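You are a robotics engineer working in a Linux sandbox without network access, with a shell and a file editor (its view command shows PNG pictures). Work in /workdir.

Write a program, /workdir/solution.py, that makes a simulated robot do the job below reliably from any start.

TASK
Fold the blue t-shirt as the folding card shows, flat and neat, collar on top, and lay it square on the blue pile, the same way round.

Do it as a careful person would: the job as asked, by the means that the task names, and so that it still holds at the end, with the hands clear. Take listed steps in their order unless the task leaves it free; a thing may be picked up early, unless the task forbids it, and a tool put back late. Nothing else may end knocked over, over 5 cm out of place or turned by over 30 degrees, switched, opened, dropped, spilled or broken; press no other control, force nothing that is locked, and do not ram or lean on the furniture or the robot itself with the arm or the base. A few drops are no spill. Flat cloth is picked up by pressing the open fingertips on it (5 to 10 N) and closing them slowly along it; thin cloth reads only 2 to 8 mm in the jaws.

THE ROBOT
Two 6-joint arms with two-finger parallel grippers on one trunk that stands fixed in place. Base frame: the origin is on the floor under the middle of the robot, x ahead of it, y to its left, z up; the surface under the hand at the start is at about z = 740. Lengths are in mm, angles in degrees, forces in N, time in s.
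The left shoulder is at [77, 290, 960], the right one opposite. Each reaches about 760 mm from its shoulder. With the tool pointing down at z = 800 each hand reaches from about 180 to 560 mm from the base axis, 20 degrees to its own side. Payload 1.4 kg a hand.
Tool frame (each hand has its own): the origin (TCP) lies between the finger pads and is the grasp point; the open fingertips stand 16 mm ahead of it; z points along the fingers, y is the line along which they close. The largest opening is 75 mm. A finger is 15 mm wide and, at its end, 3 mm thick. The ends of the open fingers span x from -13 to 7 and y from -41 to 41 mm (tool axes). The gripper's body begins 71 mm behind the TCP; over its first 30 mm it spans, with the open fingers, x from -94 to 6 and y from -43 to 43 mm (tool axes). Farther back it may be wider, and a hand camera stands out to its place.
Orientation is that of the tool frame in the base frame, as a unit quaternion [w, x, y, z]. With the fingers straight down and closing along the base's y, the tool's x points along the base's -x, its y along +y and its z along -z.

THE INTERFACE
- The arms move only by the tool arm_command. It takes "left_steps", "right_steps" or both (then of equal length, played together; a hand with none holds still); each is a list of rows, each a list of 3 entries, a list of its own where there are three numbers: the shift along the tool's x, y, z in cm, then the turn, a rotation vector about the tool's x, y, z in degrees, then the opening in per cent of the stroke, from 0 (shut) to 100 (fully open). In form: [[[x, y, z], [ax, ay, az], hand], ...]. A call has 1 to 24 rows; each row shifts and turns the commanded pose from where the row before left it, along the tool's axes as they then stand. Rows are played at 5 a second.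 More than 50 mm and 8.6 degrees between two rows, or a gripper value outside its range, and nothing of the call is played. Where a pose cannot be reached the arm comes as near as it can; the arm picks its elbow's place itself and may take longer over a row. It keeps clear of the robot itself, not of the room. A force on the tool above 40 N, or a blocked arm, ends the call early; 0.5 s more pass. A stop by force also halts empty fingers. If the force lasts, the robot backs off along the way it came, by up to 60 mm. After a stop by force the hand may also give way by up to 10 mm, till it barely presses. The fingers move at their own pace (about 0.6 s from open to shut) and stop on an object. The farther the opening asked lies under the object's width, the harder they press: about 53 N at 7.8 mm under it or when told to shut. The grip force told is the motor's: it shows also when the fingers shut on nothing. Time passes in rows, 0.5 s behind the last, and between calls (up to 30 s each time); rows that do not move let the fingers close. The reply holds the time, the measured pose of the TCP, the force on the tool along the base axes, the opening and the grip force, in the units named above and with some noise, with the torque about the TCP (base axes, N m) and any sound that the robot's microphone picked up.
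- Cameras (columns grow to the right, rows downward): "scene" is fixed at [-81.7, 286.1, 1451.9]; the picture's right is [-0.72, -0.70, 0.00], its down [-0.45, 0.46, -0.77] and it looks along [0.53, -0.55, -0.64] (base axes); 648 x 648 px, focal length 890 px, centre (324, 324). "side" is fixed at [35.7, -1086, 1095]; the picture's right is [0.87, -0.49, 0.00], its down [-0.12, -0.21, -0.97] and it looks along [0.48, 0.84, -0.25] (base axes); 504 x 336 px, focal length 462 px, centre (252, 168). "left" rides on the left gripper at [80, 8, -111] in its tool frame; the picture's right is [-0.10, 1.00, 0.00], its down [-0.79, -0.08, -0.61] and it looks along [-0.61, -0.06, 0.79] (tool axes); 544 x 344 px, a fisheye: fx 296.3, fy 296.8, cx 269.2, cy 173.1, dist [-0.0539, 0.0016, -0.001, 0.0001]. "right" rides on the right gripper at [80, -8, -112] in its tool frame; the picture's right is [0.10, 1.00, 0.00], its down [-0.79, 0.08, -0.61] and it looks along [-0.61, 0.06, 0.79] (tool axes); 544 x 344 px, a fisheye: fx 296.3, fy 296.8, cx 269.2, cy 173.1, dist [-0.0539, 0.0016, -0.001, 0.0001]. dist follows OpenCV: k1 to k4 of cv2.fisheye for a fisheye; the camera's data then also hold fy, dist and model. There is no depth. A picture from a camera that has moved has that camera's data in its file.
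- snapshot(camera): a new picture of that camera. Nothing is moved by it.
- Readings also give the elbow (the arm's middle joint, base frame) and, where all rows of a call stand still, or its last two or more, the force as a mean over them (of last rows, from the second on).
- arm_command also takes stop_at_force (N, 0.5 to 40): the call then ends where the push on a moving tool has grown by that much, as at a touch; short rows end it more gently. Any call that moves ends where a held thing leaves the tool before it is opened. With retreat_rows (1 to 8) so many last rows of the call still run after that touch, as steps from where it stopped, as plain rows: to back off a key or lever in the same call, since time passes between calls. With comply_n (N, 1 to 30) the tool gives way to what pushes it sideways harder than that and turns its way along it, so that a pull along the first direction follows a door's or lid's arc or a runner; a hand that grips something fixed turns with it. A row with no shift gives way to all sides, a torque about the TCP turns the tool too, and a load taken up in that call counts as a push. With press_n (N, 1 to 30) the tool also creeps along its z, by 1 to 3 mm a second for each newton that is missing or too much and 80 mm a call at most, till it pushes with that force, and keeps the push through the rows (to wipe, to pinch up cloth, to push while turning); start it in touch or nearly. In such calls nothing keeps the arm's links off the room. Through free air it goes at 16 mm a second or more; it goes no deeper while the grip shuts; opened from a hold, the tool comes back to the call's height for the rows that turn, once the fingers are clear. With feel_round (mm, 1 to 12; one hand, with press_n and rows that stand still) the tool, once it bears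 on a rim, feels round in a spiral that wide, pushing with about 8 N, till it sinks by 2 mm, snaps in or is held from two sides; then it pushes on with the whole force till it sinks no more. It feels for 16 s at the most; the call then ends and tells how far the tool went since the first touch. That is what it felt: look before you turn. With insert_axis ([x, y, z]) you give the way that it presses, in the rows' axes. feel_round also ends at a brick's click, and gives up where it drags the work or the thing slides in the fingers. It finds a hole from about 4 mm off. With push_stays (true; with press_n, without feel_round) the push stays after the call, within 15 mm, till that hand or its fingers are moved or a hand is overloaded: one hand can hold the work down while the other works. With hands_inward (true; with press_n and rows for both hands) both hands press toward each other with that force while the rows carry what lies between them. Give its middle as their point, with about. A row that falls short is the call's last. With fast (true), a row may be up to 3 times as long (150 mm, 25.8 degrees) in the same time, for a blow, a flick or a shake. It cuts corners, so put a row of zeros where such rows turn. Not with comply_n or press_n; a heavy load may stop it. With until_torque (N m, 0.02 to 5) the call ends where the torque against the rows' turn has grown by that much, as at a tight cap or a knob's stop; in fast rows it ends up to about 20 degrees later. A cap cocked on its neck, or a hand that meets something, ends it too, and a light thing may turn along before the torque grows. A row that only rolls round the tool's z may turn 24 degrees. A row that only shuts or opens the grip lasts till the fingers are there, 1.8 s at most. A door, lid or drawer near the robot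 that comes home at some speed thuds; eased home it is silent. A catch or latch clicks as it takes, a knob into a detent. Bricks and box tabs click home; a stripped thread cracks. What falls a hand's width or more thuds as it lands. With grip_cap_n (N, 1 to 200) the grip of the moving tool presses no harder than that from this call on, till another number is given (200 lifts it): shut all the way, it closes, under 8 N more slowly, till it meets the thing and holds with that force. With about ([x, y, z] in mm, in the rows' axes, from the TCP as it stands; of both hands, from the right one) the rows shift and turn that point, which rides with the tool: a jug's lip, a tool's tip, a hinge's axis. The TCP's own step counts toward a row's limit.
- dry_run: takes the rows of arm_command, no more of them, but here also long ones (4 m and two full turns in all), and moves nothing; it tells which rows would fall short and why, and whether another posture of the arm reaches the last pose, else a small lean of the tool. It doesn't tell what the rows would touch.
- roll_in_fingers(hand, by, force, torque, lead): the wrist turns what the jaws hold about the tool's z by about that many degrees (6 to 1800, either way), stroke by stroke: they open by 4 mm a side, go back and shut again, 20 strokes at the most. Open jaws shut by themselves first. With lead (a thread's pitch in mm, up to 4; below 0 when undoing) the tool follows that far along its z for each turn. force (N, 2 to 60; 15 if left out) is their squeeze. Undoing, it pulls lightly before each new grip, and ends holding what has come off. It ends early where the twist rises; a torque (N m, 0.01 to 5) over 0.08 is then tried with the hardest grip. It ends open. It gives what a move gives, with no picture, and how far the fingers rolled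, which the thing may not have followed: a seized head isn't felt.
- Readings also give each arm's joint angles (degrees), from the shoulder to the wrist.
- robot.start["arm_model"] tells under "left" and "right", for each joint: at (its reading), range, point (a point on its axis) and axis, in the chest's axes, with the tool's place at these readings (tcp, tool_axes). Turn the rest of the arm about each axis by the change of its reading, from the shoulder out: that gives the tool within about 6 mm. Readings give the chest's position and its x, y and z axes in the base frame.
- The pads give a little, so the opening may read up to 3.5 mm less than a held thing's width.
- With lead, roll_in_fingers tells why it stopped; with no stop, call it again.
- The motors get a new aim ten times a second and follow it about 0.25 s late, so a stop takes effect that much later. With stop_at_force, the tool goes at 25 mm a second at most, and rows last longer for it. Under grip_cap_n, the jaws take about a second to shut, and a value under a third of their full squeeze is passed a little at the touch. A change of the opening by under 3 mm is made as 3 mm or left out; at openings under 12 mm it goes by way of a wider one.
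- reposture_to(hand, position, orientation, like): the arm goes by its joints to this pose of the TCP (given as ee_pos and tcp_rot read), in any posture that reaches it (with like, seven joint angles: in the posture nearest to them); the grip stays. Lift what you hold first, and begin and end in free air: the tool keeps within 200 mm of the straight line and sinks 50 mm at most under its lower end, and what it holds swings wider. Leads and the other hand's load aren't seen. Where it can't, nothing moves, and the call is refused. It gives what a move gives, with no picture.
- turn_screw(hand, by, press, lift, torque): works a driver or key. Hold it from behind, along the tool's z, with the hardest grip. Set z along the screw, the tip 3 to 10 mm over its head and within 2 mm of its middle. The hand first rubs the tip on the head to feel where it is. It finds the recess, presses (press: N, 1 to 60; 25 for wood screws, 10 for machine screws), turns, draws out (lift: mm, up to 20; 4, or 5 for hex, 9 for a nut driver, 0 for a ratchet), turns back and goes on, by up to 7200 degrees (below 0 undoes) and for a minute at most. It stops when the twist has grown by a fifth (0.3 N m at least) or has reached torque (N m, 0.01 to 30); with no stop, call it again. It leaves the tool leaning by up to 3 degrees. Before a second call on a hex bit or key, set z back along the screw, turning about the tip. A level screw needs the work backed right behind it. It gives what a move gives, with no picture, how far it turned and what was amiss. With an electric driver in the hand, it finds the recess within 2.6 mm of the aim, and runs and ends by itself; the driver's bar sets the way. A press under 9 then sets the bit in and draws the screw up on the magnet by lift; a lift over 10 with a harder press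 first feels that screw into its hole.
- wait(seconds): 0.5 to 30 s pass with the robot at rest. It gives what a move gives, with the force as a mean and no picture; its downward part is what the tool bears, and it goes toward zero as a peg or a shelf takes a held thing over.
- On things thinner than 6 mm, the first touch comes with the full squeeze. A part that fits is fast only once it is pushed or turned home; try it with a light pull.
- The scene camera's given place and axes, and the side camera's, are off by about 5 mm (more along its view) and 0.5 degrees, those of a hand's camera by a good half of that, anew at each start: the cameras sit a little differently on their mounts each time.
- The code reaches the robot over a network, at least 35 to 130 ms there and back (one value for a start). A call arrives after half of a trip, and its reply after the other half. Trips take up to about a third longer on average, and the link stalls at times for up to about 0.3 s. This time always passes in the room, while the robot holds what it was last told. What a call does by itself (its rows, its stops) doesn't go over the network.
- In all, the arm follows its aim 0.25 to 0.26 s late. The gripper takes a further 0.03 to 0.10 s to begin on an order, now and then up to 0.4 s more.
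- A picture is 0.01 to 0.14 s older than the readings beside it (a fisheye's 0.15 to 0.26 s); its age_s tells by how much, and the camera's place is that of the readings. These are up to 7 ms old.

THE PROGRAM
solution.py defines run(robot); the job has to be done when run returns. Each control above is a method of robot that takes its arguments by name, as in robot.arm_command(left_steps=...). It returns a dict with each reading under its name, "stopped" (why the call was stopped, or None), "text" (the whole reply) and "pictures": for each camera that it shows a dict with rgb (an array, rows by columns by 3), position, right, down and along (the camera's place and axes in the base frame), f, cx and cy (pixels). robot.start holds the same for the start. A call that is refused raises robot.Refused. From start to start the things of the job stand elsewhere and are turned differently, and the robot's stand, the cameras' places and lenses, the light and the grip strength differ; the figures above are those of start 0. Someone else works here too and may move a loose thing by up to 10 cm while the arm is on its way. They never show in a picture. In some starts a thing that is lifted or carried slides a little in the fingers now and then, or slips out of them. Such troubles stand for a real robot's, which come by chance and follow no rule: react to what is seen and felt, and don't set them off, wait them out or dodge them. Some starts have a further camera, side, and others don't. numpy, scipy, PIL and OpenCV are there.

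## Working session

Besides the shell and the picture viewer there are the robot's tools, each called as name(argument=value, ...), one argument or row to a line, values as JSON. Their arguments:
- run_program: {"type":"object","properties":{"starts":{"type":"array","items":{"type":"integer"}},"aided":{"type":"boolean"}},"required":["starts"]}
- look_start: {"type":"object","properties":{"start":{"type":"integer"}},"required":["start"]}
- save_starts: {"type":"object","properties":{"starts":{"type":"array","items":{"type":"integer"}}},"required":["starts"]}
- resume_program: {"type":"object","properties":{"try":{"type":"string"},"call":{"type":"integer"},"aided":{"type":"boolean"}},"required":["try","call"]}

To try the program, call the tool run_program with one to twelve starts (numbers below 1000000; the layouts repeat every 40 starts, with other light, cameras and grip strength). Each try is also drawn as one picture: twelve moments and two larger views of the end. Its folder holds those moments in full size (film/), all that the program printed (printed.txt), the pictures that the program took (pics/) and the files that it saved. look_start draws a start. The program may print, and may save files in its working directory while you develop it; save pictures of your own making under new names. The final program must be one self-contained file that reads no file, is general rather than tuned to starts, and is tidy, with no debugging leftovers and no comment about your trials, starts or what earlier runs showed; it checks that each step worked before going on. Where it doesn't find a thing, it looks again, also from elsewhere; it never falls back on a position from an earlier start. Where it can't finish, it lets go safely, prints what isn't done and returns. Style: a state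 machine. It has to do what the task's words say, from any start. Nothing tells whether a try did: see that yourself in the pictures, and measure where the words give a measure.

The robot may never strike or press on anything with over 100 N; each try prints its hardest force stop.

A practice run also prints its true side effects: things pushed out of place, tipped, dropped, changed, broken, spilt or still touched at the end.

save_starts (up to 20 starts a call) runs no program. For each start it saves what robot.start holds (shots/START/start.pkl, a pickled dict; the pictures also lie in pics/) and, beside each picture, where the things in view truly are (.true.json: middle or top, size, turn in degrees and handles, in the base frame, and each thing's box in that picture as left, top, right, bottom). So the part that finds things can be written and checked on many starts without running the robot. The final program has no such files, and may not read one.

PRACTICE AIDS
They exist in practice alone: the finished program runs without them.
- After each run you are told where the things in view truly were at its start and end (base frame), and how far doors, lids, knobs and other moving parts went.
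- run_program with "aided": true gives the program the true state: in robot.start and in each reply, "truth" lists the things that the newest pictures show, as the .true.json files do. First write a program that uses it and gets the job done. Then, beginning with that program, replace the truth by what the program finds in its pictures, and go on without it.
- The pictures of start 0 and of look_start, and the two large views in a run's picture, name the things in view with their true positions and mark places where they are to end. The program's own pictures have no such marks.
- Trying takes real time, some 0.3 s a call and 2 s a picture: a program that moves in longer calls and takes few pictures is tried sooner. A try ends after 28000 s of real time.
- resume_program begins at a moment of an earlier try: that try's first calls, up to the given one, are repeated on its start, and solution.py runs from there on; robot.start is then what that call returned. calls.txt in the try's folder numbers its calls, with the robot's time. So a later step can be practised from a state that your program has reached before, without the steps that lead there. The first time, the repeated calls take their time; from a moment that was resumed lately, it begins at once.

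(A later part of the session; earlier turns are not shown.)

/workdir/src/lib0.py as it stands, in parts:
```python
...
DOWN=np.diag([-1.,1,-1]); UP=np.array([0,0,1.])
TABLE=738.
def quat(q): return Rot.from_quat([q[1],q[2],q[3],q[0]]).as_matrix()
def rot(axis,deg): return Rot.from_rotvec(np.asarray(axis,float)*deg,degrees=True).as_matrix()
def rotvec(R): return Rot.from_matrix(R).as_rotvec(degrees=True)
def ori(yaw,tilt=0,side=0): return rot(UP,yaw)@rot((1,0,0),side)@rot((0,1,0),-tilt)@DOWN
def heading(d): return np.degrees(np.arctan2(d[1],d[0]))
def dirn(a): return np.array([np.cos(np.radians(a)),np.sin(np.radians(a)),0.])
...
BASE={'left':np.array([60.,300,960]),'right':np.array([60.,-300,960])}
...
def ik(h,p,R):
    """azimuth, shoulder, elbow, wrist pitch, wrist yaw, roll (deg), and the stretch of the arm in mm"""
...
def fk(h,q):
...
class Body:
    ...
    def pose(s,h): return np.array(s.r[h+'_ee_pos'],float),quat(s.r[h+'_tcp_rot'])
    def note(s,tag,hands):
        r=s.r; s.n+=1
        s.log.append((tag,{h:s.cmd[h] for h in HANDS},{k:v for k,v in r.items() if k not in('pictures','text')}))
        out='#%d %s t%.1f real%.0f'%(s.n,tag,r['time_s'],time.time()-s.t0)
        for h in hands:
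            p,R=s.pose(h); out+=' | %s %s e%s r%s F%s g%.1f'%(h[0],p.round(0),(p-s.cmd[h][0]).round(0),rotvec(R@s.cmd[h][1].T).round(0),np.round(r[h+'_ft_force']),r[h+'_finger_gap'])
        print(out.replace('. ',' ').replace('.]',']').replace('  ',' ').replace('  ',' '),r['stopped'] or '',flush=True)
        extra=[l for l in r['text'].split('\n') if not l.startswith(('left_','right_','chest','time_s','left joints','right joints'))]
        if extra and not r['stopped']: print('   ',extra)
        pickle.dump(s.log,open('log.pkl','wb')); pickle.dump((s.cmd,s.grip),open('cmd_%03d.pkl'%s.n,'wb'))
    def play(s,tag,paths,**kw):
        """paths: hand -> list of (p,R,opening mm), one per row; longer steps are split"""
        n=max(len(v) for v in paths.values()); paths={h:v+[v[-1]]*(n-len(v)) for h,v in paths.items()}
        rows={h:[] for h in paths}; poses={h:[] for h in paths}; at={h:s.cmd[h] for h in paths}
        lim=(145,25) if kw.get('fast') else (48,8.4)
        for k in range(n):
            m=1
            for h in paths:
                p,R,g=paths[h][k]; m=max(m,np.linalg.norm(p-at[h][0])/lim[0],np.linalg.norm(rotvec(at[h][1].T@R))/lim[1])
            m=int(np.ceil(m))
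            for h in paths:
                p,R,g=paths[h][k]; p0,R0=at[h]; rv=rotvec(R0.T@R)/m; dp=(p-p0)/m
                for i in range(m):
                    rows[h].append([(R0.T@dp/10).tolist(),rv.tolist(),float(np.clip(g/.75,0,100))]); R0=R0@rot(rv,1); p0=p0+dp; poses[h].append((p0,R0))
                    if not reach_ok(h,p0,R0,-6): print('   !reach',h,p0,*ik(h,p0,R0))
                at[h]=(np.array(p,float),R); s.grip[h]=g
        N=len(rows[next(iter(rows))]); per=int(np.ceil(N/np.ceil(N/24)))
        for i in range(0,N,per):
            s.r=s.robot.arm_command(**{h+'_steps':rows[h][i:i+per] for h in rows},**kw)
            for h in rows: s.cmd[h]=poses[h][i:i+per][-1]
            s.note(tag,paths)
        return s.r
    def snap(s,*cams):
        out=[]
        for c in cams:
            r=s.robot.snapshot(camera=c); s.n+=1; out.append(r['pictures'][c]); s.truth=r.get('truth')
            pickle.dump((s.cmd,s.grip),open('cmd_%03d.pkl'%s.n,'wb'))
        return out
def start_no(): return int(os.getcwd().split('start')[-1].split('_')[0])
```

```bash
cd /workdir; python3 - <<'E'
s=open('src/lib0.py').read()
s=s.replace("TABLE=738.","TABLE=739.\nLOG=open('log.txt','a') if 'runs' in os.getcwd() else sys.stdout\ndef log(*a): print(*a,file=LOG,flush=True)")
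s=s.replace("print(out.replace('. ',' ').replace('.]',']').replace('  ',' ').replace('  ',' '),r['stopped'] or '',flush=True)","log(out.replace('. ',' ').replace('.]',']').replace('  ',' ').replace('  ',' '),r['stopped'] or '')")
s=s.replace("print('   ',extra)","log('   ',extra)").replace("print('   !reach'","log('   !reach'").replace("'left joints','right joints'","'left joints','right joints','stops so far'")
s+='''
K=np.array([80,80,80,10,10,10.])
TIP=np.array([0,0,16.])
def tcp(tip,R): return np.asarray(tip,float)-R@TIP
def pressed(h,p,R,F):
    q,_=ik(h,p,R); J=fk(h,q)[2][:3]/1000
    return fk(h,q-np.degrees(J.T@(UP*F)/K))[:2]
def lean(h,tip,R,D=502):
    for a in np.arange(0,80,1.):
        n=np.cross(UP,dirn(heading(tip-BASE[h]))); Ra=rot(n,-a)@R
        q,d=ik(h,tcp(tip,Ra),Ra)
        if d<D and q[3]<84: break
    return tcp(tip,Ra),Ra
def slerp(A,B,t): return A@rot(rotvec(A.T@B),t)
def pinch_pose(h,tip,yaw,wyaw=1.,wtilt=1.):
    best=None
    for dy in range(-70,71,5):
        for t in range(0,47,2):
            R=ori(yaw+dy,t); q,D=ik(h,tcp(tip,R),R)
            if D<502 and abs(q[5])<110 and q[3]<84:
                c=wyaw*abs(dy)+wtilt*t
                if best is None or c<best[0]: best=(c,yaw+dy,t)
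                break
    return best[1:] if best else None
class Frame:
    def __init__(s,o,ang): s.o=np.array([o[0],o[1],TABLE]); s.ang=ang; s.u=dirn(ang); s.v=dirn(ang+90)
    def __call__(s,u,v,z=0): return s.o+u*s.u+v*s.v+z*UP
def true_shirt(truth):
    sh=[t for t in truth if 'neck' in t][0]; oc=np.array(sh['own_corners']); v=oc[1]-oc[0]+oc[2]-oc[3]
    return Frame((oc[0]+oc[1])/2,heading(v)-90)
def show_truth(tag,truth,F):
    sh=[t for t in truth if 'neck' in t][0]
    f=lambda p:[int(round(x)) for x in((p-F.o)@F.u,(p-F.o)@F.v,p[2]-F.o[2])]
    log(tag,'own',[f(p) for p in sh['own_corners']],'neck',f(sh['neck']),'corners',[f(p)[:2] for p in sh['corners']],'top',sh['top_z'])
def goto(b,tag,tg,n=1,**kw):
    return b.play(tag,{h:[v]*n for h,v in tg.items()},**kw)
'''
open('src/lib0.py','w').write(s)
E
cat > src/e2.py <<'E'
VIEW={'left':(np.array([260,130,985.]),ori(-10),75),'right':(np.array([260,-130,985.]),ori(10),75)}
def side_fold(b,F,sg,P):
    near,far=('left','right') if sg>0 else ('right','left')
    w=P['w']; ins=P['ins']; G={}
    yaw,t=pinch_pose(near,F(305,sg*225),F.ang+sg*10); G[near]=[F(305,sg*235),yaw,t]
    yaw,t=pinch_pose(far,F(20,sg*155),F.ang,1,1.5); G[far]=[F(16,sg*166.5),yaw,t]
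    S={}
    for h,(e,yaw,t) in G.items():
        inw=-sg*dirn(yaw+90); R=ori(yaw,t); anchor=e+inw*ins
        if h==far: anchor=anchor+F.u*(16-(anchor-F.o)@F.u)*.5
        S[h]=(anchor,inw,R,yaw,t); log(h,'yaw',yaw,'tilt',t,anchor)
    mid=lambda h,g: S[h][0]-S[h][1]*(g/2+1)
    goto(b,'high',{h:(*lean(h,mid(h,w)+UP*110,S[h][2]),w) for h in S})
    goto(b,'over',{h:(tcp(mid(h,w)+UP*25,S[h][2]),S[h][2],w) for h in S},2)
    err={h:(b.pose(h)[0]+b.pose(h)[1]@TIP-mid(h,w))*[1,1,0] for h in S}
    if P.get('pics'): b.snap(near,far)
    def at(h,g,z,f): return (*pressed(h,tcp(mid(h,g)-err[h]+UP*z,S[h][2]),S[h][2],f),g)
    b.play('down',{h:[at(h,w,12,0),at(h,w,3,0),at(h,w,3,P['F'])] for h in S})
    z={h:(b.pose(h)[0]+b.pose(h)[1]@TIP)[2]-TABLE for h in S}; log('z',z,[(b.pose(h)[0]+b.pose(h)[1]@TIP-mid(h,w)) for h in S])
    b.play('close',{h:[at(h,g,z[h],P['F']) for g in np.linspace(w,0,P['nc']+1)[1:]]+[at(h,0,z[h],P['F'])] for h in S})
    b.snap(near,far)
    paths={};ends={}
    for h,(anchor,inw,R,yaw,t) in S.items():
        d=sg*(anchor-F.o)@F.v-P['half']; path=[]
        R1=ori(2*F.ang-yaw,0) if h==far else ori(F.ang,0)
        for a in np.linspace(0,1,15)[1:]:
            tip=anchor-sg*F.v*d*(1-np.cos(np.pi*a))+UP*(P['k']*d*np.sin(np.pi*a)+4+a*P['hend'])
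            path.append((*lean(h,tip,slerp(R,R1,a)),0))
        paths[h]=path; ends[h]=(tip,path[-1][1])
    b.play('fold',{h:v[:7] for h,v in paths.items()}); b.snap('scene')
    b.play('fold',{h:v[7:] for h,v in paths.items()}); b.snap('scene'); show_truth('held',b.truth,F)
    paths={}
    for h,(tip,R) in ends.items():
        go=R[:,1]*np.sign(R[:,1]@(-sg*F.v)); go=go*[1,1,0]; go/=np.linalg.norm(go)
        paths[h]=[(*lean(h,tip+go*a+UP*zz,R),g) for a,zz,g in((5,0,12),(12,0,26),(18,0,36),(28,4,36),(40,15,36),(45,50,36),(35,90,36))]
    b.play('release',paths)
    goto(b,'view',VIEW); b.snap('scene','left','right'); show_truth('after',b.truth,F)
def run(robot):
    b=Body(robot); st=start_no(); F=true_shirt(robot.start['truth'])
    P=dict(w=40,ins=26,F=7,nc=6,half=93,k=.8,hend=8,pics=1)
    P.update({3:{},17:dict(w=30,ins=18),25:dict(F=4),24:dict(w=55,ins=36),28:dict(ins=34),20:dict(k=.6,F=10)}[st])
    for sg in (-1,1): side_fold(b,F,sg,P)
E
cat src/lib0.py src/e2.py > solution.py
```

```text
(no output)
```

run_program(
  starts=[3,17,25,24,28,20],
  aided=true,
)

```text
start 3: the program ran to its end; ended at 29 s after 34 calls; force stops 0; side effects: none; picture: runs/005_start3/film.png
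truly, at the start (base frame, mm): blue t-shirt middle [425.0, 40.0, 742.0], its own corners (two of the hem, then the upper outer ends) [[196.0, -131.0, 742.0], [191.0, 202.0, 742.0], [534.0, 293.0, 742.0], [544.0, -210.0, 743.0]], the middle of its top edge [628.0, 43.0, 742.0], 100% lying open; folded blue t-shirt middle [378.0, -363.0, 792.0], turned -109.0 degrees; folded blue t-shirt middle [386.0, -370.0, 771.0], turned -107.0 degrees; folded blue t-shirt middle [382.0, -361.0, 750.0], turned -110.0 degrees
truly, at the end (base frame, mm): blue t-shirt middle [424.0, 43.0, 743.0], its own corners (two of the hem, then the upper outer ends) [[202.0, -59.0, 742.0], [191.0, 203.0, 742.0], [534.0, 293.0, 742.0], [535.0, -209.0, 742.0]], the middle of its top edge [627.0, 42.0, 742.0], 100% lying open; folded blue t-shirt middle [378.0, -363.0, 792.0], turned -109.0 degrees; folded blue t-shirt middle [386.0, -370.0, 771.0], turned -107.0 degrees; folded blue t-shirt middle [382.0, -361.0, 750.0], turned -110.0 degrees

start 17: the program ran to its end; ended at 30 s after 34 calls; force stops 0; side effects: none; picture: runs/005_start17/film.png
truly, at the start (base frame, mm): blue t-shirt middle [438.0, 39.0, 742.0], its own corners (two of the hem, then the upper outer ends) [[205.0, -126.0, 742.0], [208.0, 207.0, 742.0], [555.0, 290.0, 743.0], [550.0, -215.0, 743.0]], the middle of its top edge [641.0, 37.0, 742.0], 100% lying open; folded blue t-shirt middle [318.0, -428.0, 792.0], turned -90.0 degrees; folded blue t-shirt middle [331.0, -429.0, 771.0], turned -89.0 degrees; folded blue t-shirt middle [322.0, -426.0, 750.0], turned -92.0 degrees
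truly, at the end (base frame, mm): blue t-shirt middle [438.0, 65.0, 745.0], its own corners (two of the hem, then the upper outer ends) [[211.0, -35.0, 746.0], [212.0, 207.0, 742.0], [559.0, 281.0, 742.0], [534.0, 67.0, 767.0]], the middle of its top edge [638.0, 26.0, 742.0], 79% lying open; folded blue t-shirt middle [318.0, -428.0, 792.0], turned -90.0 degrees; folded blue t-shirt middle [322.0, -426.0, 750.0], turned -92.0 degrees; folded blue t-shirt middle [331.0, -429.0, 771.0], turned -89.0 degrees

start 25: the program ran to its end; ended at 32 s after 34 calls; force stops 0; side effects: none; picture: runs/005_start25/film.png
truly, at the start (base frame, mm): blue t-shirt middle [444.0, 54.0, 742.0], its own corners (two of the hem, then the upper outer ends) [[211.0, -110.0, 742.0], [215.0, 223.0, 742.0], [559.0, 304.0, 741.0], [556.0, -200.0, 743.0]], the middle of its top edge [647.0, 52.0, 742.0], 100% lying open; folded blue t-shirt middle [330.0, -392.0, 792.0], turned -86.0 degrees; folded blue t-shirt middle [343.0, -389.0, 771.0], turned -85.0 degrees; folded blue t-shirt middle [337.0, -386.0, 750.0], turned -87.0 degrees
truly, at the end (base frame, mm): blue t-shirt middle [446.0, 81.0, 745.0], its own corners (two of the hem, then the upper outer ends) [[220.0, 2.0, 747.0], [220.0, 214.0, 742.0], [565.0, 289.0, 741.0], [545.0, 122.0, 761.0]], the middle of its top edge [646.0, 38.0, 742.0], 75% lying open; folded blue t-shirt middle [330.0, -392.0, 792.0], turned -86.0 degrees; folded blue t-shirt middle [343.0, -389.0, 771.0], turned -85.0 degrees; folded blue t-shirt middle [337.0, -386.0, 750.0], turned -87.0 degrees

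start 24: the program ran to its end; ended at 32 s after 34 calls; force stops 0; side effects: none; picture: runs/005_start24/film.png
truly, at the start (base frame, mm): blue t-shirt middle [433.0, 17.0, 742.0], its own corners (two of the hem, then the upper outer ends) [[215.0, -166.0, 742.0], [190.0, 166.0, 742.0], [528.0, 278.0, 743.0], [567.0, -226.0, 743.0]], the middle of its top edge [635.0, 33.0, 742.0], 100% lying open; folded blue t-shirt middle [335.0, -365.0, 792.0], turned -71.0 degrees; folded blue t-shirt middle [346.0, -364.0, 771.0], turned -70.0 degrees; folded blue t-shirt middle [338.0, -359.0, 750.0], turned -72.0 degrees
truly, at the end (base frame, mm): blue t-shirt middle [432.0, 46.0, 745.0], its own corners (two of the hem, then the upper outer ends) [[213.0, -22.0, 762.0], [200.0, 162.0, 742.0], [537.0, 260.0, 742.0], [535.0, 13.0, 764.0]], the middle of its top edge [634.0, 11.0, 742.0], 73% lying open; folded blue t-shirt middle [335.0, -365.0, 792.0], turned -71.0 degrees; folded blue t-shirt middle [346.0, -364.0, 771.0], turned -70.0 degrees; folded blue t-shirt middle [338.0, -359.0, 750.0], turned -72.0 degrees

start 28: the program ran to its end; ended at 29 s after 34 calls; force stops 0; side effects: none; picture: runs/005_start28/film.png
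truly, at the start (base frame, mm): blue t-shirt middle [426.0, 15.0, 742.0], its own corners (two of the hem, then the upper outer ends) [[203.0, -163.0, 742.0], [187.0, 170.0, 742.0], [528.0, 273.0, 743.0], [553.0, -231.0, 743.0]], the middle of its top edge [629.0, 25.0, 742.0], 100% lying open; folded blue t-shirt middle [316.0, -370.0, 792.0], turned -100.0 degrees; folded blue t-shirt middle [325.0, -380.0, 771.0], turned -98.0 degrees; folded blue t-shirt middle [320.0, -374.0, 750.0], turned -101.0 degrees
truly, at the end (base frame, mm): blue t-shirt middle [426.0, 15.0, 742.0], its own corners (two of the hem, then the upper outer ends) [[203.0, -163.0, 742.0], [187.0, 170.0, 742.0], [528.0, 273.0, 742.0], [554.0, -231.0, 742.0]], the middle of its top edge [629.0, 25.0, 742.0], 100% lying open; folded blue t-shirt middle [316.0, -370.0, 792.0], turned -100.0 degrees; folded blue t-shirt middle [325.0, -380.0, 771.0], turned -98.0 degrees; folded blue t-shirt middle [320.0, -374.0, 750.0], turned -101.0 degrees; folding card middle [611.0, -513.0, 873.0], turned -92.0 degrees

start 20: the program ran to its end; ended at 27 s after 34 calls; force stops 0; side effects: none; picture: runs/005_start20/film.png
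truly, at the start (base frame, mm): blue t-shirt middle [422.0, 16.0, 742.0], its own corners (two of the hem, then the upper outer ends) [[209.0, -175.0, 742.0], [174.0, 156.0, 742.0], [510.0, 279.0, 743.0], [563.0, -223.0, 743.0]], the middle of its top edge [624.0, 37.0, 742.0], 100% lying open; folded blue t-shirt middle [379.0, -488.0, 792.0], turned -102.0 degrees; folded blue t-shirt middle [388.0, -499.0, 771.0], turned -101.0 degrees; folded blue t-shirt middle [383.0, -491.0, 750.0], turned -104.0 degrees
truly, at the end (base frame, mm): blue t-shirt middle [418.0, 42.0, 745.0], its own corners (two of the hem, then the upper outer ends) [[202.0, -94.0, 747.0], [182.0, 154.0, 742.0], [515.0, 266.0, 742.0], [492.0, 75.0, 775.0]], the middle of its top edge [623.0, 22.0, 742.0], 77% lying open; folding card middle [686.0, -494.0, 873.0], turned -86.0 degrees; folded blue t-shirt middle [379.0, -488.0, 792.0], turned -102.0 degrees; folded blue t-shirt middle [388.0, -499.0, 771.0], turned -101.0 degrees; folded blue t-shirt middle [383.0, -491.0, 750.0], turned -104.0 degrees
```

```bash
cd /workdir; ls runs; cat runs/005_start3/log.txt; for d in runs/005*; do echo $d; stat -c %y $d/cmd_001.pkl; grep -h "close\|after\|!reach" $d/log.txt; tail -2 $d/log.txt | head -1 | cut -c1-40; done
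```

```text
003_start3
004_start0
004_start9
005_start17
005_start20
005_start24
005_start25
005_start28
005_start3
right yaw -8.972075977813873 tilt 0 [ 506.7 -168.3  739. ]
left yaw 1.0279240221861272 tilt 0 [ 212.  -104.7  739. ]
#1 high t2.3 real2 | r [ 448 -169 892] e[-56 20 27] r[0 1 2] F[5 1 1] g40.0 | l [238 -56 883] e[25 70 18] r[ 1 1 -2] F[ 4 -3 0] g40.0 stopped in row 8 (left hand): the arm was blocked (arm near the other arm); the commanded pose is now the measured one
#2 over t3.6 real3 | r [ 448 -167 824] e[-55 22 44] r[ 1 -0 2] F[-1 -1 2] g40.0 | l [237 -55 812] e[25 70 32] r[-0 0 -2] F[ 0 -0 2] g40.0 
   !reach right [ 544.8 -213.2  765.7] [ 8.6 84.9 13.8 81.4 -0.  17.6] 516.3
   !reach right [ 545.5 -213.1  757. ] [ 8.6 85.9 13.8 80.4 -0.  17.6] 516.3000000000001
   !reach right [ 539.7 -215.5  732.3] [ 8.6 88.2 14.8 78.7 -0.5 17.6] 516.2782841086014
#5 down t5.3 real7 | r [ 484 -191 776] e[-56 24 43] r[1 0 0] F[-2 1 1] g40.0 | l [ 209 -116 768] e[21 66 37] r[-2 0 -4] F[0 1 1] g40.0 
z {'right': np.float64(20.50832212214118), 'left': np.float64(12.705531856639368)} [array([-20.3,  -2.3,  20.5]), array([-3.5,  9.7, 12.7])]
   !reach right [ 538.6 -212.6  749.3] [ 8.9 86.3 14.8 80.6 -0.5 17.9] 516.2784191019317
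   !reach right [ 538.1 -209.6  749.1] [ 9.3 86.4 14.8 80.6 -0.6 18.2] 516.2784017412762
   !reach right [ 537.6 -206.7  749. ] [ 9.6 86.4 14.8 80.6 -0.6 18.6] 516.278384137016
   !reach right [ 537.1 -203.7  748.9] [ 9.9 86.4 14.8 80.6 -0.6 18.9] 516.278366293794
   !reach right [ 536.6 -200.8  748.8] [10.3 86.4 14.8 80.5 -0.6 19.2] 516.278348216269
   !reach right [ 536.1 -197.9  748.7] [10.6 86.4 14.8 80.5 -0.6 19.6] 516.2783299091113
   !reach right [ 536.1 -197.9  748.7] [10.6 86.4 14.8 80.5 -0.6 19.6] 516.2783299091113
#6 close t7.4 real21 | r [ 476 -177 778] e[-60 20 30] r[1 1 2] F[-1 0 0] g0.0 | l [206 -92 763] e[19 70 20] r[ 0 1 -3] F[ 2 -5 0] g0.0 
#9 fold t9.5 real36 | r [ 445 -102 859] e[-58 -49 3] r[-4 8 -0] F[ 0 1 -2] g0.0 | l [240 -11 816] e[28 46 15] r[ 0 0 -3] F[ 2 -3 -1] g0.0 
    ['right hand out of reach, approached as far as the arm can: row 6 (row 6: the arm would meet the other arm; short by 22.0 mm and 2.0 degrees)']
#11 fold t10.5 real41 | r [446 -85 859] e[ -53 -146 93] r[-10 13 -5] F[ 7 3 -1] g0.0 | l [238 4 815] e[27 13 48] r[ 1 1 -3] F[ 2 -4 -1] g0.0 
    ['right hand out of reach, approached as far as the arm can: row 1 (row 1: the arm would meet the other arm; short by 5.0 mm and 1.0 degrees)']
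held own [[7, -95, 3], [1, 168, 3], [345, 251, 3], [337, -251, 3]] neck [434, -1, 3] corners [[5, -106], [337, -251], [345, 251], [1, 168]] top 769.0
#13 release t12.7 real44 | r [475 -28 966] e[ -20 -123 111] r[-7 7 -5] F[-4 -2 -0] g36.0 | l [248 35 904] e[38 10 47] r[-1 -1 -3] F[ 2 0 -0] g36.3 
#14 view t14.1 real45 | l [261 77 950] e[ 1 -53 -35] r[1 1 5] F[ 0 -0 -2] g75.0 | r [ 406 -82 1007] e[146 48 22] r[ 5 -5 -13] F[2 2 2] g75.0 
    ['right hand out of reach, approached as far as the arm can: row 3 (row 3: joint 4 at its end (1 is at the shoulder); short by 33.0 mm and 3.0 degrees)']
after own [[7, -95, 3], [1, 168, 3], [345, 251, 3], [337, -251, 3]] neck [434, -1, 3] corners [[5, -106], [337, -251], [345, 251], [1, 168]] top 769.0
left yaw 11.027924022186127 tilt 0 [499.2 250.4 739. ]
right yaw 1.0279240221861272 tilt 6 [207.  176.3 739. ]
#18 high t15.8 real50 | l [341 139 913] e[-154 -132 48] r[ 0 1 -8] F[-4 2 -1] g40.0 | r [404 12 982] e[ 200 -184 117] r[ 1 0 -4] F[-5 -4 -3] g40.0 
    ['right hand out of reach, approached as far as the arm can: row 3 (row 3: joint 4 at its end (1 is at the shoulder); short by 34.0 mm and 1.0 degrees)']
#19 over t17.1 real51 | l [345 136 832] e[-150 -135 52] r[-0 0 -8] F[0 1 0] g40.0 | r [406 9 902] e[ 201 -188 122] r[ 1 1 -5] F[1 0 1] g40.0 
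   !reach left [543.  387.2 759.1] [10.3 85.6 13.8 80.6  0.  -0.7] 516.2999999999998
   !reach right [ 10.9 233.7 755.4] [92.4 85.6 13.8 80.8 -6.  91.4] 516.2999999999998
   !reach left [543.5 387.3 751.6] [10.3 86.5 13.8 79.8 -0.  -0.7] 516.3000000000001
   !reach right [ 10.9 234.1 748.4] [92.4 86.4 13.8 80.  -6.  91.4] 516.3
   !reach left [537.7 386.3 727.1] [10.3 88.8 14.8 78.   0.  -0.7] 516.278670352768
   !reach right [ 14.7 218.8 719.6] [92.4 89.  15.  80.  -7.1 91.4] 516.2685735860745
#22 down t19.5 real56 | l [406 242 781] e[-131 -144 54] r[ 0 -0 -9] F[-0 0 1] g40.0 | r [213 52 846] e[ 198 -166 126] r[ 1 2 -4] F[ 0 -1 0] g40.0 
z {'left': np.float64(26.003869658856388), 'right': np.float64(90.68939119855281)} [array([-89. , -28.6,  26. ]), array([   7.6, -145.7,   90.7])]
   !reach left [537.6 384.9 736.7] [10.1 87.1 16.1 78.4  0.  -0.9] 516.1881251106796
   !reach left [537.6 383.5 746.2] [10.  86.7 14.8 80.1  0.  -1. ] 516.278822712499
   !reach right [ 14.8 216.4 753.4] [92.4 82.1 21.4 80.5 -7.1 91.4] 515.1586642894619
   !reach right [ 14.8 214.1 787.1] [92.4 81.5 15.  87.5 -7.1 91.4] 516.2696086031324
   !reach left [538.1 380.8 746.2] [ 9.7 86.7 14.8 80.1  0.  -1.3] 516.2788216904014
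   !reach right [ 14.8 214.1 787.6] [92.4 81.4 15.  87.5 -7.1 91.4] 516.2696193614432
   !reach left [538.5 378.1 746.2] [ 9.4 86.7 14.8 80.1  0.1 -1.6] 516.278820409752
   !reach right [ 14.7 214.  788.1] [92.5 81.4 15.  87.6 -7.1 91.4] 516.2696302785471
   !reach left [539.  375.4 746.2] [ 9.1 86.7 14.8 80.1  0.1 -1.9] 516.2788188708471
   !reach right [ 14.6 213.9 788.6] [92.5 81.3 15.  87.6 -7.1 91.4] 516.2696413575128
   !reach left [539.4 372.7 746.2] [ 8.8 86.7 14.8 80.1  0.1 -2.2] 516.2788170740428
   !reach right [ 14.6 213.8 789.1] [92.5 81.3 15.  87.7 -7.1 91.5] 516.2696526014829
   !reach left [539.8 370.  746.2] [ 8.5 86.7 14.8 80.1  0.1 -2.5] 516.2788150197529
   !reach right [ 14.5 213.8 789.6] [92.5 81.2 15.  87.8 -7.1 91.5] 516.2696640136741
   !reach left [539.8 370.  746.2] [ 8.5 86.7 14.8 80.1  0.1 -2.5] 516.278815019753
   !reach right [ 14.5 213.8 789.6] [92.5 81.2 15.  87.8 -7.1 91.5] 516.2696640136741
#23 close t21.7 real59 | l [401 229 786] e[-139 -141 40] r[ -0 1 -10] F[-2 1 -1] g0.0 | r [215 44 900] e[ 200 -170 110] r[-0 2 -5] F[-0 0 0] g0.0 
#26 fold t24.1 real65 | l [343 102 845] e[-158 -32 -11] r[ 1 3 -6] F[-0 0 -2] g0.0 | r [405 -19 900] e[ 198 -148 99] r[ 0 -2 -6] F[-4 -3 -2] g0.0 
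    ['left hand out of reach, approached as far as the arm can: row 7 (row 7: the arm would meet the other arm; short by 16.0 mm and 0.0 degrees)']
#28 fold t25.3 real67 | l [334 76 848] e[-167 56 81] r[ 5 8 -2] F[-2 1 -1] g0.0 | r [400 -42 884] e[ 191 -124 117] r[-2 -2 -6] F[ 6 4 -0] g0.0 
    ['left hand out of reach, approached as far as the arm can: row 2 (row 2: the arm would meet the other arm; short by 22.0 mm and 2.0 degrees)']
held own [[7, -95, 3], [1, 168, 3], [345, 251, 3], [337, -251, 3]] neck [434, -1, 3] corners [[5, -106], [337, -251], [345, 251], [1, 168]] top 769.0
#30 release t27.5 real70 | l [351 24 933] e[-149 38 76] r[ 3 6 -2] F[ 0 -0 -1] g36.3 | r [406 -74 984] e[ 197 -120 127] r[ 1 -6 -5] F[-0 -1 -0] g35.6 
#31 view t28.9 real72 | l [321 47 960] e[ 61 -83 -24] r[-6 -6 8] F[ 1 -1 0] g75.0 | r [401 -92 988] e[141 38 3] r[ 0 -3 -14] F[5 3 1] g74.7 
    ['right hand out of reach, approached as far as the arm can: row 1 (row 1: joint 4 at its end (1 is at the shoulder); short by 12.0 mm and 1.0 degrees)']
after own [[7, -95, 3], [1, 168, 3], [345, 251, 3], [337, -251, 3]] neck [434, -1, 3] corners [[5, -106], [337, -251], [345, 251], [1, 168]] top 769.0
runs/005_start17
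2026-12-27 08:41:21.541979698 +0000
#6 close t7.0 real26 | r [ 511 -188 756] e[ 3 -2 23] r[ 1 -1 0] F[-8 -2 6] g2.8 | l [ 223 -112 763] e[ 4 -6 18] r[-3 0 0] F[ 1 -5 2] g1.2 
after own [[5, -75, 7], [4, 167, 3], [350, 244, 3], [327, 30, 28]] neck [432, -10, 3] corners [[-2, -91], [426, -92], [350, 244], [4, 167]] top 767.0
   !reach right [214.6 213.3 764. ] [ 72.4  84.5  13.8  78.2 -11.5  72.6] 516.3000000000001
   !reach right [214.9 214.  755.5] [ 72.4  85.4  13.8  77.2 -11.5  72.6] 516.3000000000002
   !reach right [211.1 199.  727. ] [ 72.4  88.   15.   77.3 -11.8  72.6] 516.2682329640709
   !reach right [210.4 195.7 764.1] [ 72.3  80.4  22.1  77.8 -11.8  72.5] 514.9225985997958
   !reach right [209.7 192.3 801.1] [ 72.3  79.8  15.   85.5 -11.8  72.5] 516.2695808272417
   !reach right [210.3 192.1 801.6] [ 72.2  79.7  15.   85.6 -11.8  72.4] 516.2695918529803
   !reach right [211.  191.8 802.1] [ 72.1  79.6  15.   85.6 -11.8  72.3] 516.2696030242431
   !reach right [211.6 191.5 802.6] [ 72.1  79.6  15.   85.6 -11.8  72.3] 516.269614343387
   !reach right [212.2 191.3 803.1] [ 72.   79.5  15.   85.7 -11.8  72.2] 516.269625812814
   !reach right [212.9 191.  803.7] [ 71.9  79.5  15.   85.7 -11.8  72.1] 516.2696374349713
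   !reach right [212.9 191.  803.7] [ 71.9  79.5  15.   85.7 -11.8  72.1] 516.2696374349713
#23 close t21.9 real93 | l [519 275 862] e[ 5 22 51] r[-2 -2 0] F[-2 1 -2] g25.3 | r [219 174 837] e[ 6 -17 33] r[7 0 1] F[-2 -7 -1] g25.3 
after own [[5, -75, 7], [4, 167, 3], [350, 244, 3], [327, 30, 28]] neck [432, -10, 3] corners [[-2, -91], [426, -92], [350, 244], [4, 167]] top 767.0
    ['left hand out of reach, approached
runs/005_start20
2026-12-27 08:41:19.866808811 +0000
   !reach right [ 531.  -199.1  721.9] [11.  85.  23.8 73.6 -0.6 14.9] 514.3133305213767
   !reach right [ 531.4 -195.8  721.8] [11.3 86.6 20.7 75.2 -0.7 15.3] 515.3664487908187
   !reach right [ 531.4 -195.8  721.8] [11.3 86.6 20.7 75.2 -0.7 15.3] 515.3664487908186
#6 close t6.5 real23 | r [ 520 -197 758] e[-12 -2 36] r[ 0 -1 1] F[-8 -3 6] g2.4 | l [ 221 -147 758] e[ 6 6 29] r[-4 1 -1] F[ 3 -7 1] g0.0 
after own [[2, -85, 8], [8, 164, 3], [351, 240, 3], [308, 52, 36]] neck [432, -14, 3] corners [[1, -103], [447, -68], [351, 240], [8, 164]] top 775.0
   !reach left [537.2 415.9 755.1] [13.9 86.1 13.8 80.2  0.  -2.2] 516.3000000000001
   !reach right [-84.7 220.2 763. ] [100.9  85.2  13.8  81.   -0.   94.9] 516.3
   !reach left [537.6 416.  748.4] [13.9 86.8 13.8 79.4 -0.  -2.2] 516.3000000000001
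   !reach right [-84.8 220.9 754.8] [100.9  86.1  13.8  80.1   0.   94.9] 516.3000000000001
   !reach left [533.2 415.1 730.9] [13.9 86.8 17.9 76.4  0.  -2.2] 515.9582318630794
   !reach left [528.7 414.1 713.4] [13.9 90.2 15.2 76.9  0.1 -2.2] 516.2564196588849
   !reach right [-79.  210.2 733.6] [100.9  86.   18.6  78.3  -1.3  94.8] 515.8487761855838
   !reach right [-73.2 199.4 712.4] [100.9  89.8  15.6  80.4  -2.5  94.9] 516.2342388732026
   !reach left [528.2 412.7 740.3] [13.7 84.9 19.9 77.5  0.1 -2.3] 515.551297923098
   !reach left [527.7 411.4 767.2] [13.6 84.2 15.2 82.8  0.1 -2.4] 516.2575814055064
   !reach right [-72.9 197.3 751. ] [100.9  82.1  22.6  81.   -2.5  94.9] 514.7803313572856
   !reach right [-72.6 195.1 789.6] [100.9  81.2  15.6  88.9  -2.5  94.9] 516.2369333809312
   !reach left [528.2 409.  767.2] [13.3 84.2 15.2 82.8  0.1 -2.7] 516.257576989104
   !reach right [-72.8 195.  790.3] [100.9  81.2  15.6  88.9  -2.5  94.9] 516.2369568715293
   !reach left [528.8 406.6 767.2] [13.  84.2 15.2 82.8  0.1 -3. ] 516.2575721153024
   !reach right [-73.1 194.8 790.9] [101.   81.1  15.6  89.   -2.5  94.9] 516.2369808230856
   !reach left [529.3 404.3 767.1] [12.8 84.2 15.2 82.8  0.1 -3.3] 516.257566785029
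   !reach right [-73.3 194.7 791.6] [101.   81.   15.6  89.1  -2.5  95. ] 516.2370052465752
   !reach left [529.8 401.9 767.1] [12.5 84.2 15.2 82.8  0.2 -3.5] 516.2575609992967
   !reach right [-73.5 194.6 792.3] [101.   80.9  15.6  89.2  -2.5  95. ] 516.237030153285
   !reach left [530.4 399.5 767.1] [12.2 84.2 15.2 82.8  0.2 -3.8] 516.2575547592038
   !reach right [-73.8 194.4 793. ] [101.1  80.9  15.5  89.2  -2.5  95. ] 516.2370555548245
   !reach left [530.4 399.5 767.1] [12.2 84.2 15.2 82.8  0.2 -3.8] 516.2575547592039
   !reach right [-73.8 194.4 793. ] [101.1  80.9  15.5  89.2  -2.5  95. ] 516.2370555548246
#23 close t19.7 real83 | l [277 84 868] e[-254 -316 101] r[ -4 -2 -12] F[-4 3 -0] g0.0 | r [393 9 905] e[ 467 -185 112] r[ 16 -10 1] F[ 2 3 -0] g0.0 
after own [[2, -85, 8], [8, 164, 3], [351, 240, 3], [308, 52, 36]] neck [432, -14, 3] corners [[1, -103], [447, -68], [351, 240], [8, 164]] top 775.0
    ['right hand out of reach, approache
runs/005_start24
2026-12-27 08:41:20.381177929 +0000
   !reach right [ 532.  -189.1  733.9] [11.8 83.4 24.4 74.  -0.5 17.5] 514.072486336694
   !reach right [ 532.6 -184.6  733.7] [12.3 85.8 19.4 76.5 -0.5 17.9] 515.6675043373034
   !reach right [ 532.6 -184.6  733.7] [12.3 85.8 19.4 76.5 -0.5 17.9] 515.6675043373034
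#6 close t7.1 real27 | r [ 528 -186 759] e[-5 -2 25] r[ 0 -1 1] F[-8 -3 5] g2.9 | l [ 230 -131 763] e[ 9 13 21] r[-3 0 -0] F[ 2 -7 1] g2.7 
after own [[9, -23, 23], [10, 162, 3], [353, 234, 3], [333, -12, 25]] neck [431, -22, 3] corners [[3, -77], [444, -77], [353, 234], [10, 162]] top 779.0
   !reach right [188.6 202.4 764.3] [71.2 85.  13.8 81.2 -0.  66.8] 516.3
   !reach right [188.8 203.  755.8] [71.2 86.  13.8 80.3 -0.  66.8] 516.3
   !reach right [189.6 190.8 728.4] [71.2 88.5 14.9 79.6 -1.6 66.8] 516.2728793624487
   !reach right [190.9 189.3 753.7] [71.  85.7 14.9 82.4 -1.6 66.6] 516.2731779210854
   !reach right [192.5 188.8 754.2] [70.8 85.6 14.9 82.4 -1.6 66.4] 516.2732146132091
   !reach right [194.1 188.2 754.7] [70.6 85.6 14.9 82.4 -1.6 66.2] 516.273251835665
   !reach right [195.8 187.6 755.2] [70.4 85.5 14.9 82.5 -1.6 66. ] 516.2732895985547
   !reach right [197.4 187.  755.7] [70.2 85.4 14.9 82.5 -1.6 65.8] 516.2733279121846
   !reach right [199.1 186.3 756.2] [70.  85.4 14.9 82.6 -1.6 65.6] 516.2733667870671
   !reach right [199.1 186.3 756.2] [70.  85.4 14.9 82.6 -1.6 65.6] 516.2733667870671
#23 close t23.9 real114 | l [491 221 807] e[-43 -14 45] r[-3 -1 -7] F[-6 1 -1] g0.0 | r [200 110 790] e[ 1 -76 34] r[-1 1 3] F[ 1 2 -1] g0.0 
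after own [[9, -23, 23], [10, 162, 3], [353, 234, 3], [333, -12, 25]] neck [431, -22, 3] corners [[3, -77], [444, -77], [353, 234], [10, 162]] top 779.0
    ['left hand out of reach, approached
runs/005_start25
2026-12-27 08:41:21.237109322 +0000
#6 close t6.6 real26 | r [ 521 -164 758] e[ 4 -3 14] r[ 1 -1 0] F[-8 -3 3] g3.2 | l [228 -93 763] e[ -3 -12 10] r[-2 0 0] F[ 2 -6 1] g0.0 
after own [[7, -54, 8], [6, 158, 3], [350, 235, 2], [331, 68, 22]] neck [433, -15, 3] corners [[2, -87], [431, -87], [350, 235], [6, 158]] top 763.0
   !reach right [215.1 228.7 763.2] [ 75.8  84.7  13.8  74.1 -20.8  69.9] 516.2999999999998
   !reach right [215.3 229.4 754.8] [ 75.8  85.7  13.8  73.2 -20.8  69.9] 516.3
   !reach right [211.4 219.6 737. ] [ 75.8  87.2  14.5  73.5 -20.3  69.9] 516.288415010259
   !reach right [210.4 213.7 783.5] [ 75.7  77.3  24.2  73.7 -20.3  69.8] 514.1592731575017
   !reach right [209.4 207.7 829.9] [ 75.7  76.8  14.5  83.8 -20.3  69.8] 516.2890474643432
   !reach right [210.3 207.3 830.6] [ 75.6  76.7  14.5  83.9 -20.3  69.7] 516.2890476147843
   !reach right [211.2 206.9 831.4] [ 75.4  76.6  14.5  83.9 -20.3  69.5] 516.2890478127368
   !reach right [212.2 206.6 832.1] [ 75.3  76.6  14.5  84.  -20.3  69.4] 516.2890480596716
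   !reach right [213.2 206.2 832.9] [ 75.2  76.5  14.5  84.  -20.2  69.3] 516.2890483571017
   !reach right [214.1 205.8 833.7] [ 75.1  76.4  14.5  84.1 -20.2  69.2] 516.2890487065853
   !reach right [214.1 205.8 833.7] [ 75.1  76.4  14.5  84.1 -20.2  69.2] 516.2890487065853
#23 close t22.2 real102 | l [519 278 904] e[-2 12 81] r[-1 -3 0] F[-8 0 -0] g13.0 | r [223 160 934] e[ 9 -46 100] r[5 1 1] F[-1 -4 -3] g13.0 
after own [[7, -54, 8], [6, 158, 3], [350, 235, 2], [331, 68, 22]] neck [433, -15, 3] corners [[2, -87], [431, -87], [350, 235], [6, 158]] top 763.0
    ['left hand out of reach, approached
runs/005_start28
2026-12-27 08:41:21.256866209 +0000
   !reach right [ 547.  -232.7  765.4] [ 6.6 84.9 13.8 81.3 -0.  13.8] 516.3000000000001
   !reach left [ 193.6 -206.1  764.5] [-70.6  85.   13.8  81.2   0.  -73.4] 516.3000000000001
   !reach right [ 547.7 -232.6  756.7] [ 6.6 85.9 13.8 80.4  0.  13.8] 516.3000000000001
   !reach left [ 193.8 -206.8  756. ] [-70.6  86.   13.8  80.3  -0.  -73.4] 516.3000000000001
   !reach right [ 542.  -234.5  732.1] [ 6.6 88.3 14.8 78.6 -0.4 13.8] 516.2784426344176
   !reach left [ 194.4 -193.5  728. ] [-70.6  88.5  15.   79.8   1.7 -73.4] 516.2717659712079
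   !reach right [ 541.2 -231.5  746.1] [ 7.  86.7 14.8 80.2 -0.4 14.2] 516.278549757965
   !reach left [ 195.1 -193.   738.1] [-70.5  87.4  15.   80.9   1.7 -73.3] 516.2718761697279
   !reach right [ 540.8 -228.5  746. ] [ 7.3 86.7 14.8 80.2 -0.4 14.5] 516.2785358994611
   !reach left [ 196.  -192.7  738.4] [-70.4  87.3  15.   80.9   1.7 -73.2] 516.2718960893911
   !reach right [ 540.4 -225.5  746. ] [ 7.6 86.7 14.8 80.2 -0.5 14.8] 516.2785217650198
   !reach left [ 196.8 -192.4  738.7] [-70.3  87.3  15.   80.9   1.7 -73.1] 516.271916238842
   !reach right [ 540.  -222.5  745.9] [ 8.  86.7 14.8 80.2 -0.5 15.2] 516.2785073585515
   !reach left [ 197.7 -192.1  739. ] [-70.2  87.3  15.   81.    1.7 -73. ] 516.271936621872
   !reach right [ 539.5 -219.5  745.8] [ 8.3 86.7 14.8 80.2 -0.5 15.5] 516.2784926840067
   !reach left [ 198.6 -191.8  739.3] [-70.1  87.2  15.   81.    1.7 -72.9] 516.2719572423508
   !reach right [ 539.1 -216.5  745.7] [ 8.6 86.7 14.8 80.2 -0.5 15.8] 516.2784777453787
   !reach left [ 199.4 -191.4  739.6] [-70.   87.2  15.   81.    1.7 -72.8] 516.2719781042285
   !reach right [ 539.1 -216.5  745.7] [ 8.6 86.7 14.8 80.2 -0.5 15.8] 516.2784777453787
   !reach left [ 199.4 -191.4  739.6] [-70.   87.2  15.   81.    1.7 -72.8] 516.2719781042287
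#6 close t7.1 real17 | r [ 484 -193 776] e[-55 24 31] r[-0 1 2] F[-4 -2 0] g0.0 | l [ 208 -105 772] e[ 9 86 32] r[ 0 1 -3] F[-2 3 -0] g0.0 
after own [[0, -167, 3], [0, 167, 3], [346, 253, 3], [347, -252, 3]] neck [435, 0, 3] corners [[0, -167], [347, -252], [346, 253], [0, 167]] top 747.0
   !reach left [548.2 353.8 758. ] [ 6.8 85.7 13.8 80.5  0.  -6. ] 516.3
   !reach right [-10.3 232.  759.3] [92.8 85.6 13.8 80.6 -0.  90. ] 516.3
   !reach left [548.7 353.9 750.8] [ 6.8 86.5 13.8 79.7  0.  -6. ] 516.3000000000001
   !reach right [-10.3 232.5 751.8] [92.8 86.4 13.8 79.8 -0.  90. ] 516.3
   !reach left [542.6 353.7 726.2] [ 6.8 88.9 14.8 77.9  0.2 -6. ] 516.2786168886508
   !reach right [ -4.4 217.5 722.2] [92.8 89.  15.  79.8 -1.8 90. ] 516.268681389811
   !reach left [542.4 352.3 738. ] [ 6.7 86.7 16.6 78.3  0.2 -6.1] 516.1434278875955
   !reach left [542.2 351.  749.7] [ 6.5 86.3 14.8 80.5  0.2 -6.3] 516.2788059596194
   !reach right [ -4.3 215.7 752.3] [92.8 83.  20.6 80.3 -1.8 90. ] 515.3885013222379
   !reach right [ -4.2 213.9 782.4] [92.8 82.3 15.  86.5 -1.8 90. ] 516.2695480555045
   !reach left [542.5 348.3 749.7] [ 6.2 86.3 14.8 80.5  0.2 -6.6] 516.2788005443907
   !reach right [ -4.2 213.8 782.9] [92.8 82.3 15.  86.5 -1.8 90. ] 516.2695585453204
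   !reach left [542.8 345.7 749.6] [ 6.  86.3 14.8 80.5  0.2 -6.8] 516.2787948920657
   !reach right [ -4.2 213.7 783.4] [92.8 82.2 15.  86.6 -1.8 90. ] 516.2695692015964
   !reach left [543.1 343.1 749.6] [ 5.7 86.3 14.8 80.5  0.2 -7.1] 516.2787890038616
   !reach right [ -4.2 213.7 783.9] [92.8 82.2 15.  86.6 -1.8 90. ] 516.2695800278316
   !reach left [543.3 340.5 749.6] [ 5.4 86.3 14.8 80.5  0.2 -7.4] 516.278782881041
   !reach right [ -4.2 213.6 784.4] [92.8 82.1 15.  86.7 -1.8 90. ] 516.2695910276155
   !reach left [543.6 337.8 749.5] [ 5.1 86.3 14.8 80.5  0.2 -7.7] 516.2787765249144
   !reach right [ -4.2 213.5 784.9] [92.8 82.1 15.  86.7 -1.8 90. ] 516.2696022046325
   !reach left [543.6 337.8 749.5] [ 5.1 86.3 14.8 80.5  0.2 -7.7] 516.2787765249144
   !reach right [ -4.2 213.5 784.9] [92.8 82.1 15.  86.7 -1.8 90. ] 516.2696022046325
#23 close t20.6 real42 | l [376 200 794] e[-168 -137 45] r[ 0 2 -10] F[-0 0 -2] g0.0 | r [213 49 876] e[ 218 -164 91] r[ 3 -5 -3] F[-0 -0 -2] g0.0 
after own [[0, -167, 3], [0, 167, 3], [346, 253, 3], [347, -252, 3]] neck [435, 0, 3] corners [[0, -167], [347, -252], [346, 253], [0, 167]] top 747.0
    ['left hand out of reach, approached
runs/005_start3
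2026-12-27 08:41:20.908377833 +0000
   !reach right [ 544.8 -213.2  765.7] [ 8.6 84.9 13.8 81.4 -0.  17.6] 516.3
   !reach right [ 545.5 -213.1  757. ] [ 8.6 85.9 13.8 80.4 -0.  17.6] 516.3000000000001
   !reach right [ 539.7 -215.5  732.3] [ 8.6 88.2 14.8 78.7 -0.5 17.6] 516.2782841086014
   !reach right [ 538.6 -212.6  749.3] [ 8.9 86.3 14.8 80.6 -0.5 17.9] 516.2784191019317
   !reach right [ 538.1 -209.6  749.1] [ 9.3 86.4 14.8 80.6 -0.6 18.2] 516.2784017412762
   !reach right [ 537.6 -206.7  749. ] [ 9.6 86.4 14.8 80.6 -0.6 18.6] 516.278384137016
   !reach right [ 537.1 -203.7  748.9] [ 9.9 86.4 14.8 80.6 -0.6 18.9] 516.278366293794
   !reach right [ 536.6 -200.8  748.8] [10.3 86.4 14.8 80.5 -0.6 19.2] 516.278348216269
   !reach right [ 536.1 -197.9  748.7] [10.6 86.4 14.8 80.5 -0.6 19.6] 516.2783299091113
   !reach right [ 536.1 -197.9  748.7] [10.6 86.4 14.8 80.5 -0.6 19.6] 516.2783299091113
#6 close t7.4 real21 | r [ 476 -177 778] e[-60 20 30] r[1 1 2] F[-1 0 0] g0.0 | l [206 -92 763] e[19 70 20] r[ 0 1 -3] F[ 2 -5 0] g0.0 
after own [[7, -95, 3], [1, 168, 3], [345, 251, 3], [337, -251, 3]] neck [434, -1, 3] corners [[5, -106], [337, -251], [345, 251], [1, 168]] top 769.0
   !reach left [543.  387.2 759.1] [10.3 85.6 13.8 80.6  0.  -0.7] 516.2999999999998
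   !reach right [ 10.9 233.7 755.4] [92.4 85.6 13.8 80.8 -6.  91.4] 516.2999999999998
   !reach left [543.5 387.3 751.6] [10.3 86.5 13.8 79.8 -0.  -0.7] 516.3000000000001
   !reach right [ 10.9 234.1 748.4] [92.4 86.4 13.8 80.  -6.  91.4] 516.3
   !reach left [537.7 386.3 727.1] [10.3 88.8 14.8 78.   0.  -0.7] 516.278670352768
   !reach right [ 14.7 218.8 719.6] [92.4 89.  15.  80.  -7.1 91.4] 516.2685735860745
   !reach left [537.6 384.9 736.7] [10.1 87.1 16.1 78.4  0.  -0.9] 516.1881251106796
   !reach left [537.6 383.5 746.2] [10.  86.7 14.8 80.1  0.  -1. ] 516.278822712499
   !reach right [ 14.8 216.4 753.4] [92.4 82.1 21.4 80.5 -7.1 91.4] 515.1586642894619
   !reach right [ 14.8 214.1 787.1] [92.4 81.5 15.  87.5 -7.1 91.4] 516.2696086031324
   !reach left [538.1 380.8 746.2] [ 9.7 86.7 14.8 80.1  0.  -1.3] 516.2788216904014
   !reach right [ 14.8 214.1 787.6] [92.4 81.4 15.  87.5 -7.1 91.4] 516.2696193614432
   !reach left [538.5 378.1 746.2] [ 9.4 86.7 14.8 80.1  0.1 -1.6] 516.278820409752
   !reach right [ 14.7 214.  788.1] [92.5 81.4 15.  87.6 -7.1 91.4] 516.2696302785471
   !reach left [539.  375.4 746.2] [ 9.1 86.7 14.8 80.1  0.1 -1.9] 516.2788188708471
   !reach right [ 14.6 213.9 788.6] [92.5 81.3 15.  87.6 -7.1 91.4] 516.2696413575128
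   !reach left [539.4 372.7 746.2] [ 8.8 86.7 14.8 80.1  0.1 -2.2] 516.2788170740428
   !reach right [ 14.6 213.8 789.1] [92.5 81.3 15.  87.7 -7.1 91.5] 516.2696526014829
   !reach left [539.8 370.  746.2] [ 8.5 86.7 14.8 80.1  0.1 -2.5] 516.2788150197529
   !reach right [ 14.5 213.8 789.6] [92.5 81.2 15.  87.8 -7.1 91.5] 516.2696640136741
   !reach left [539.8 370.  746.2] [ 8.5 86.7 14.8 80.1  0.1 -2.5] 516.278815019753
   !reach right [ 14.5 213.8 789.6] [92.5 81.2 15.  87.8 -7.1 91.5] 516.2696640136741
#23 close t21.7 real59 | l [401 229 786] e[-139 -141 40] r[ -0 1 -10] F[-2 1 -1] g0.0 | r [215 44 900] e[ 200 -170 110] r[-0 2 -5] F[-0 0 0] g0.0 
after own [[7, -95, 3], [1, 168, 3], [345, 251, 3], [337, -251, 3]] neck [434, -1, 3] corners [[5, -106], [337, -251], [345, 251], [1, 168]] top 769.0
    ['right hand out of reach, approache
```

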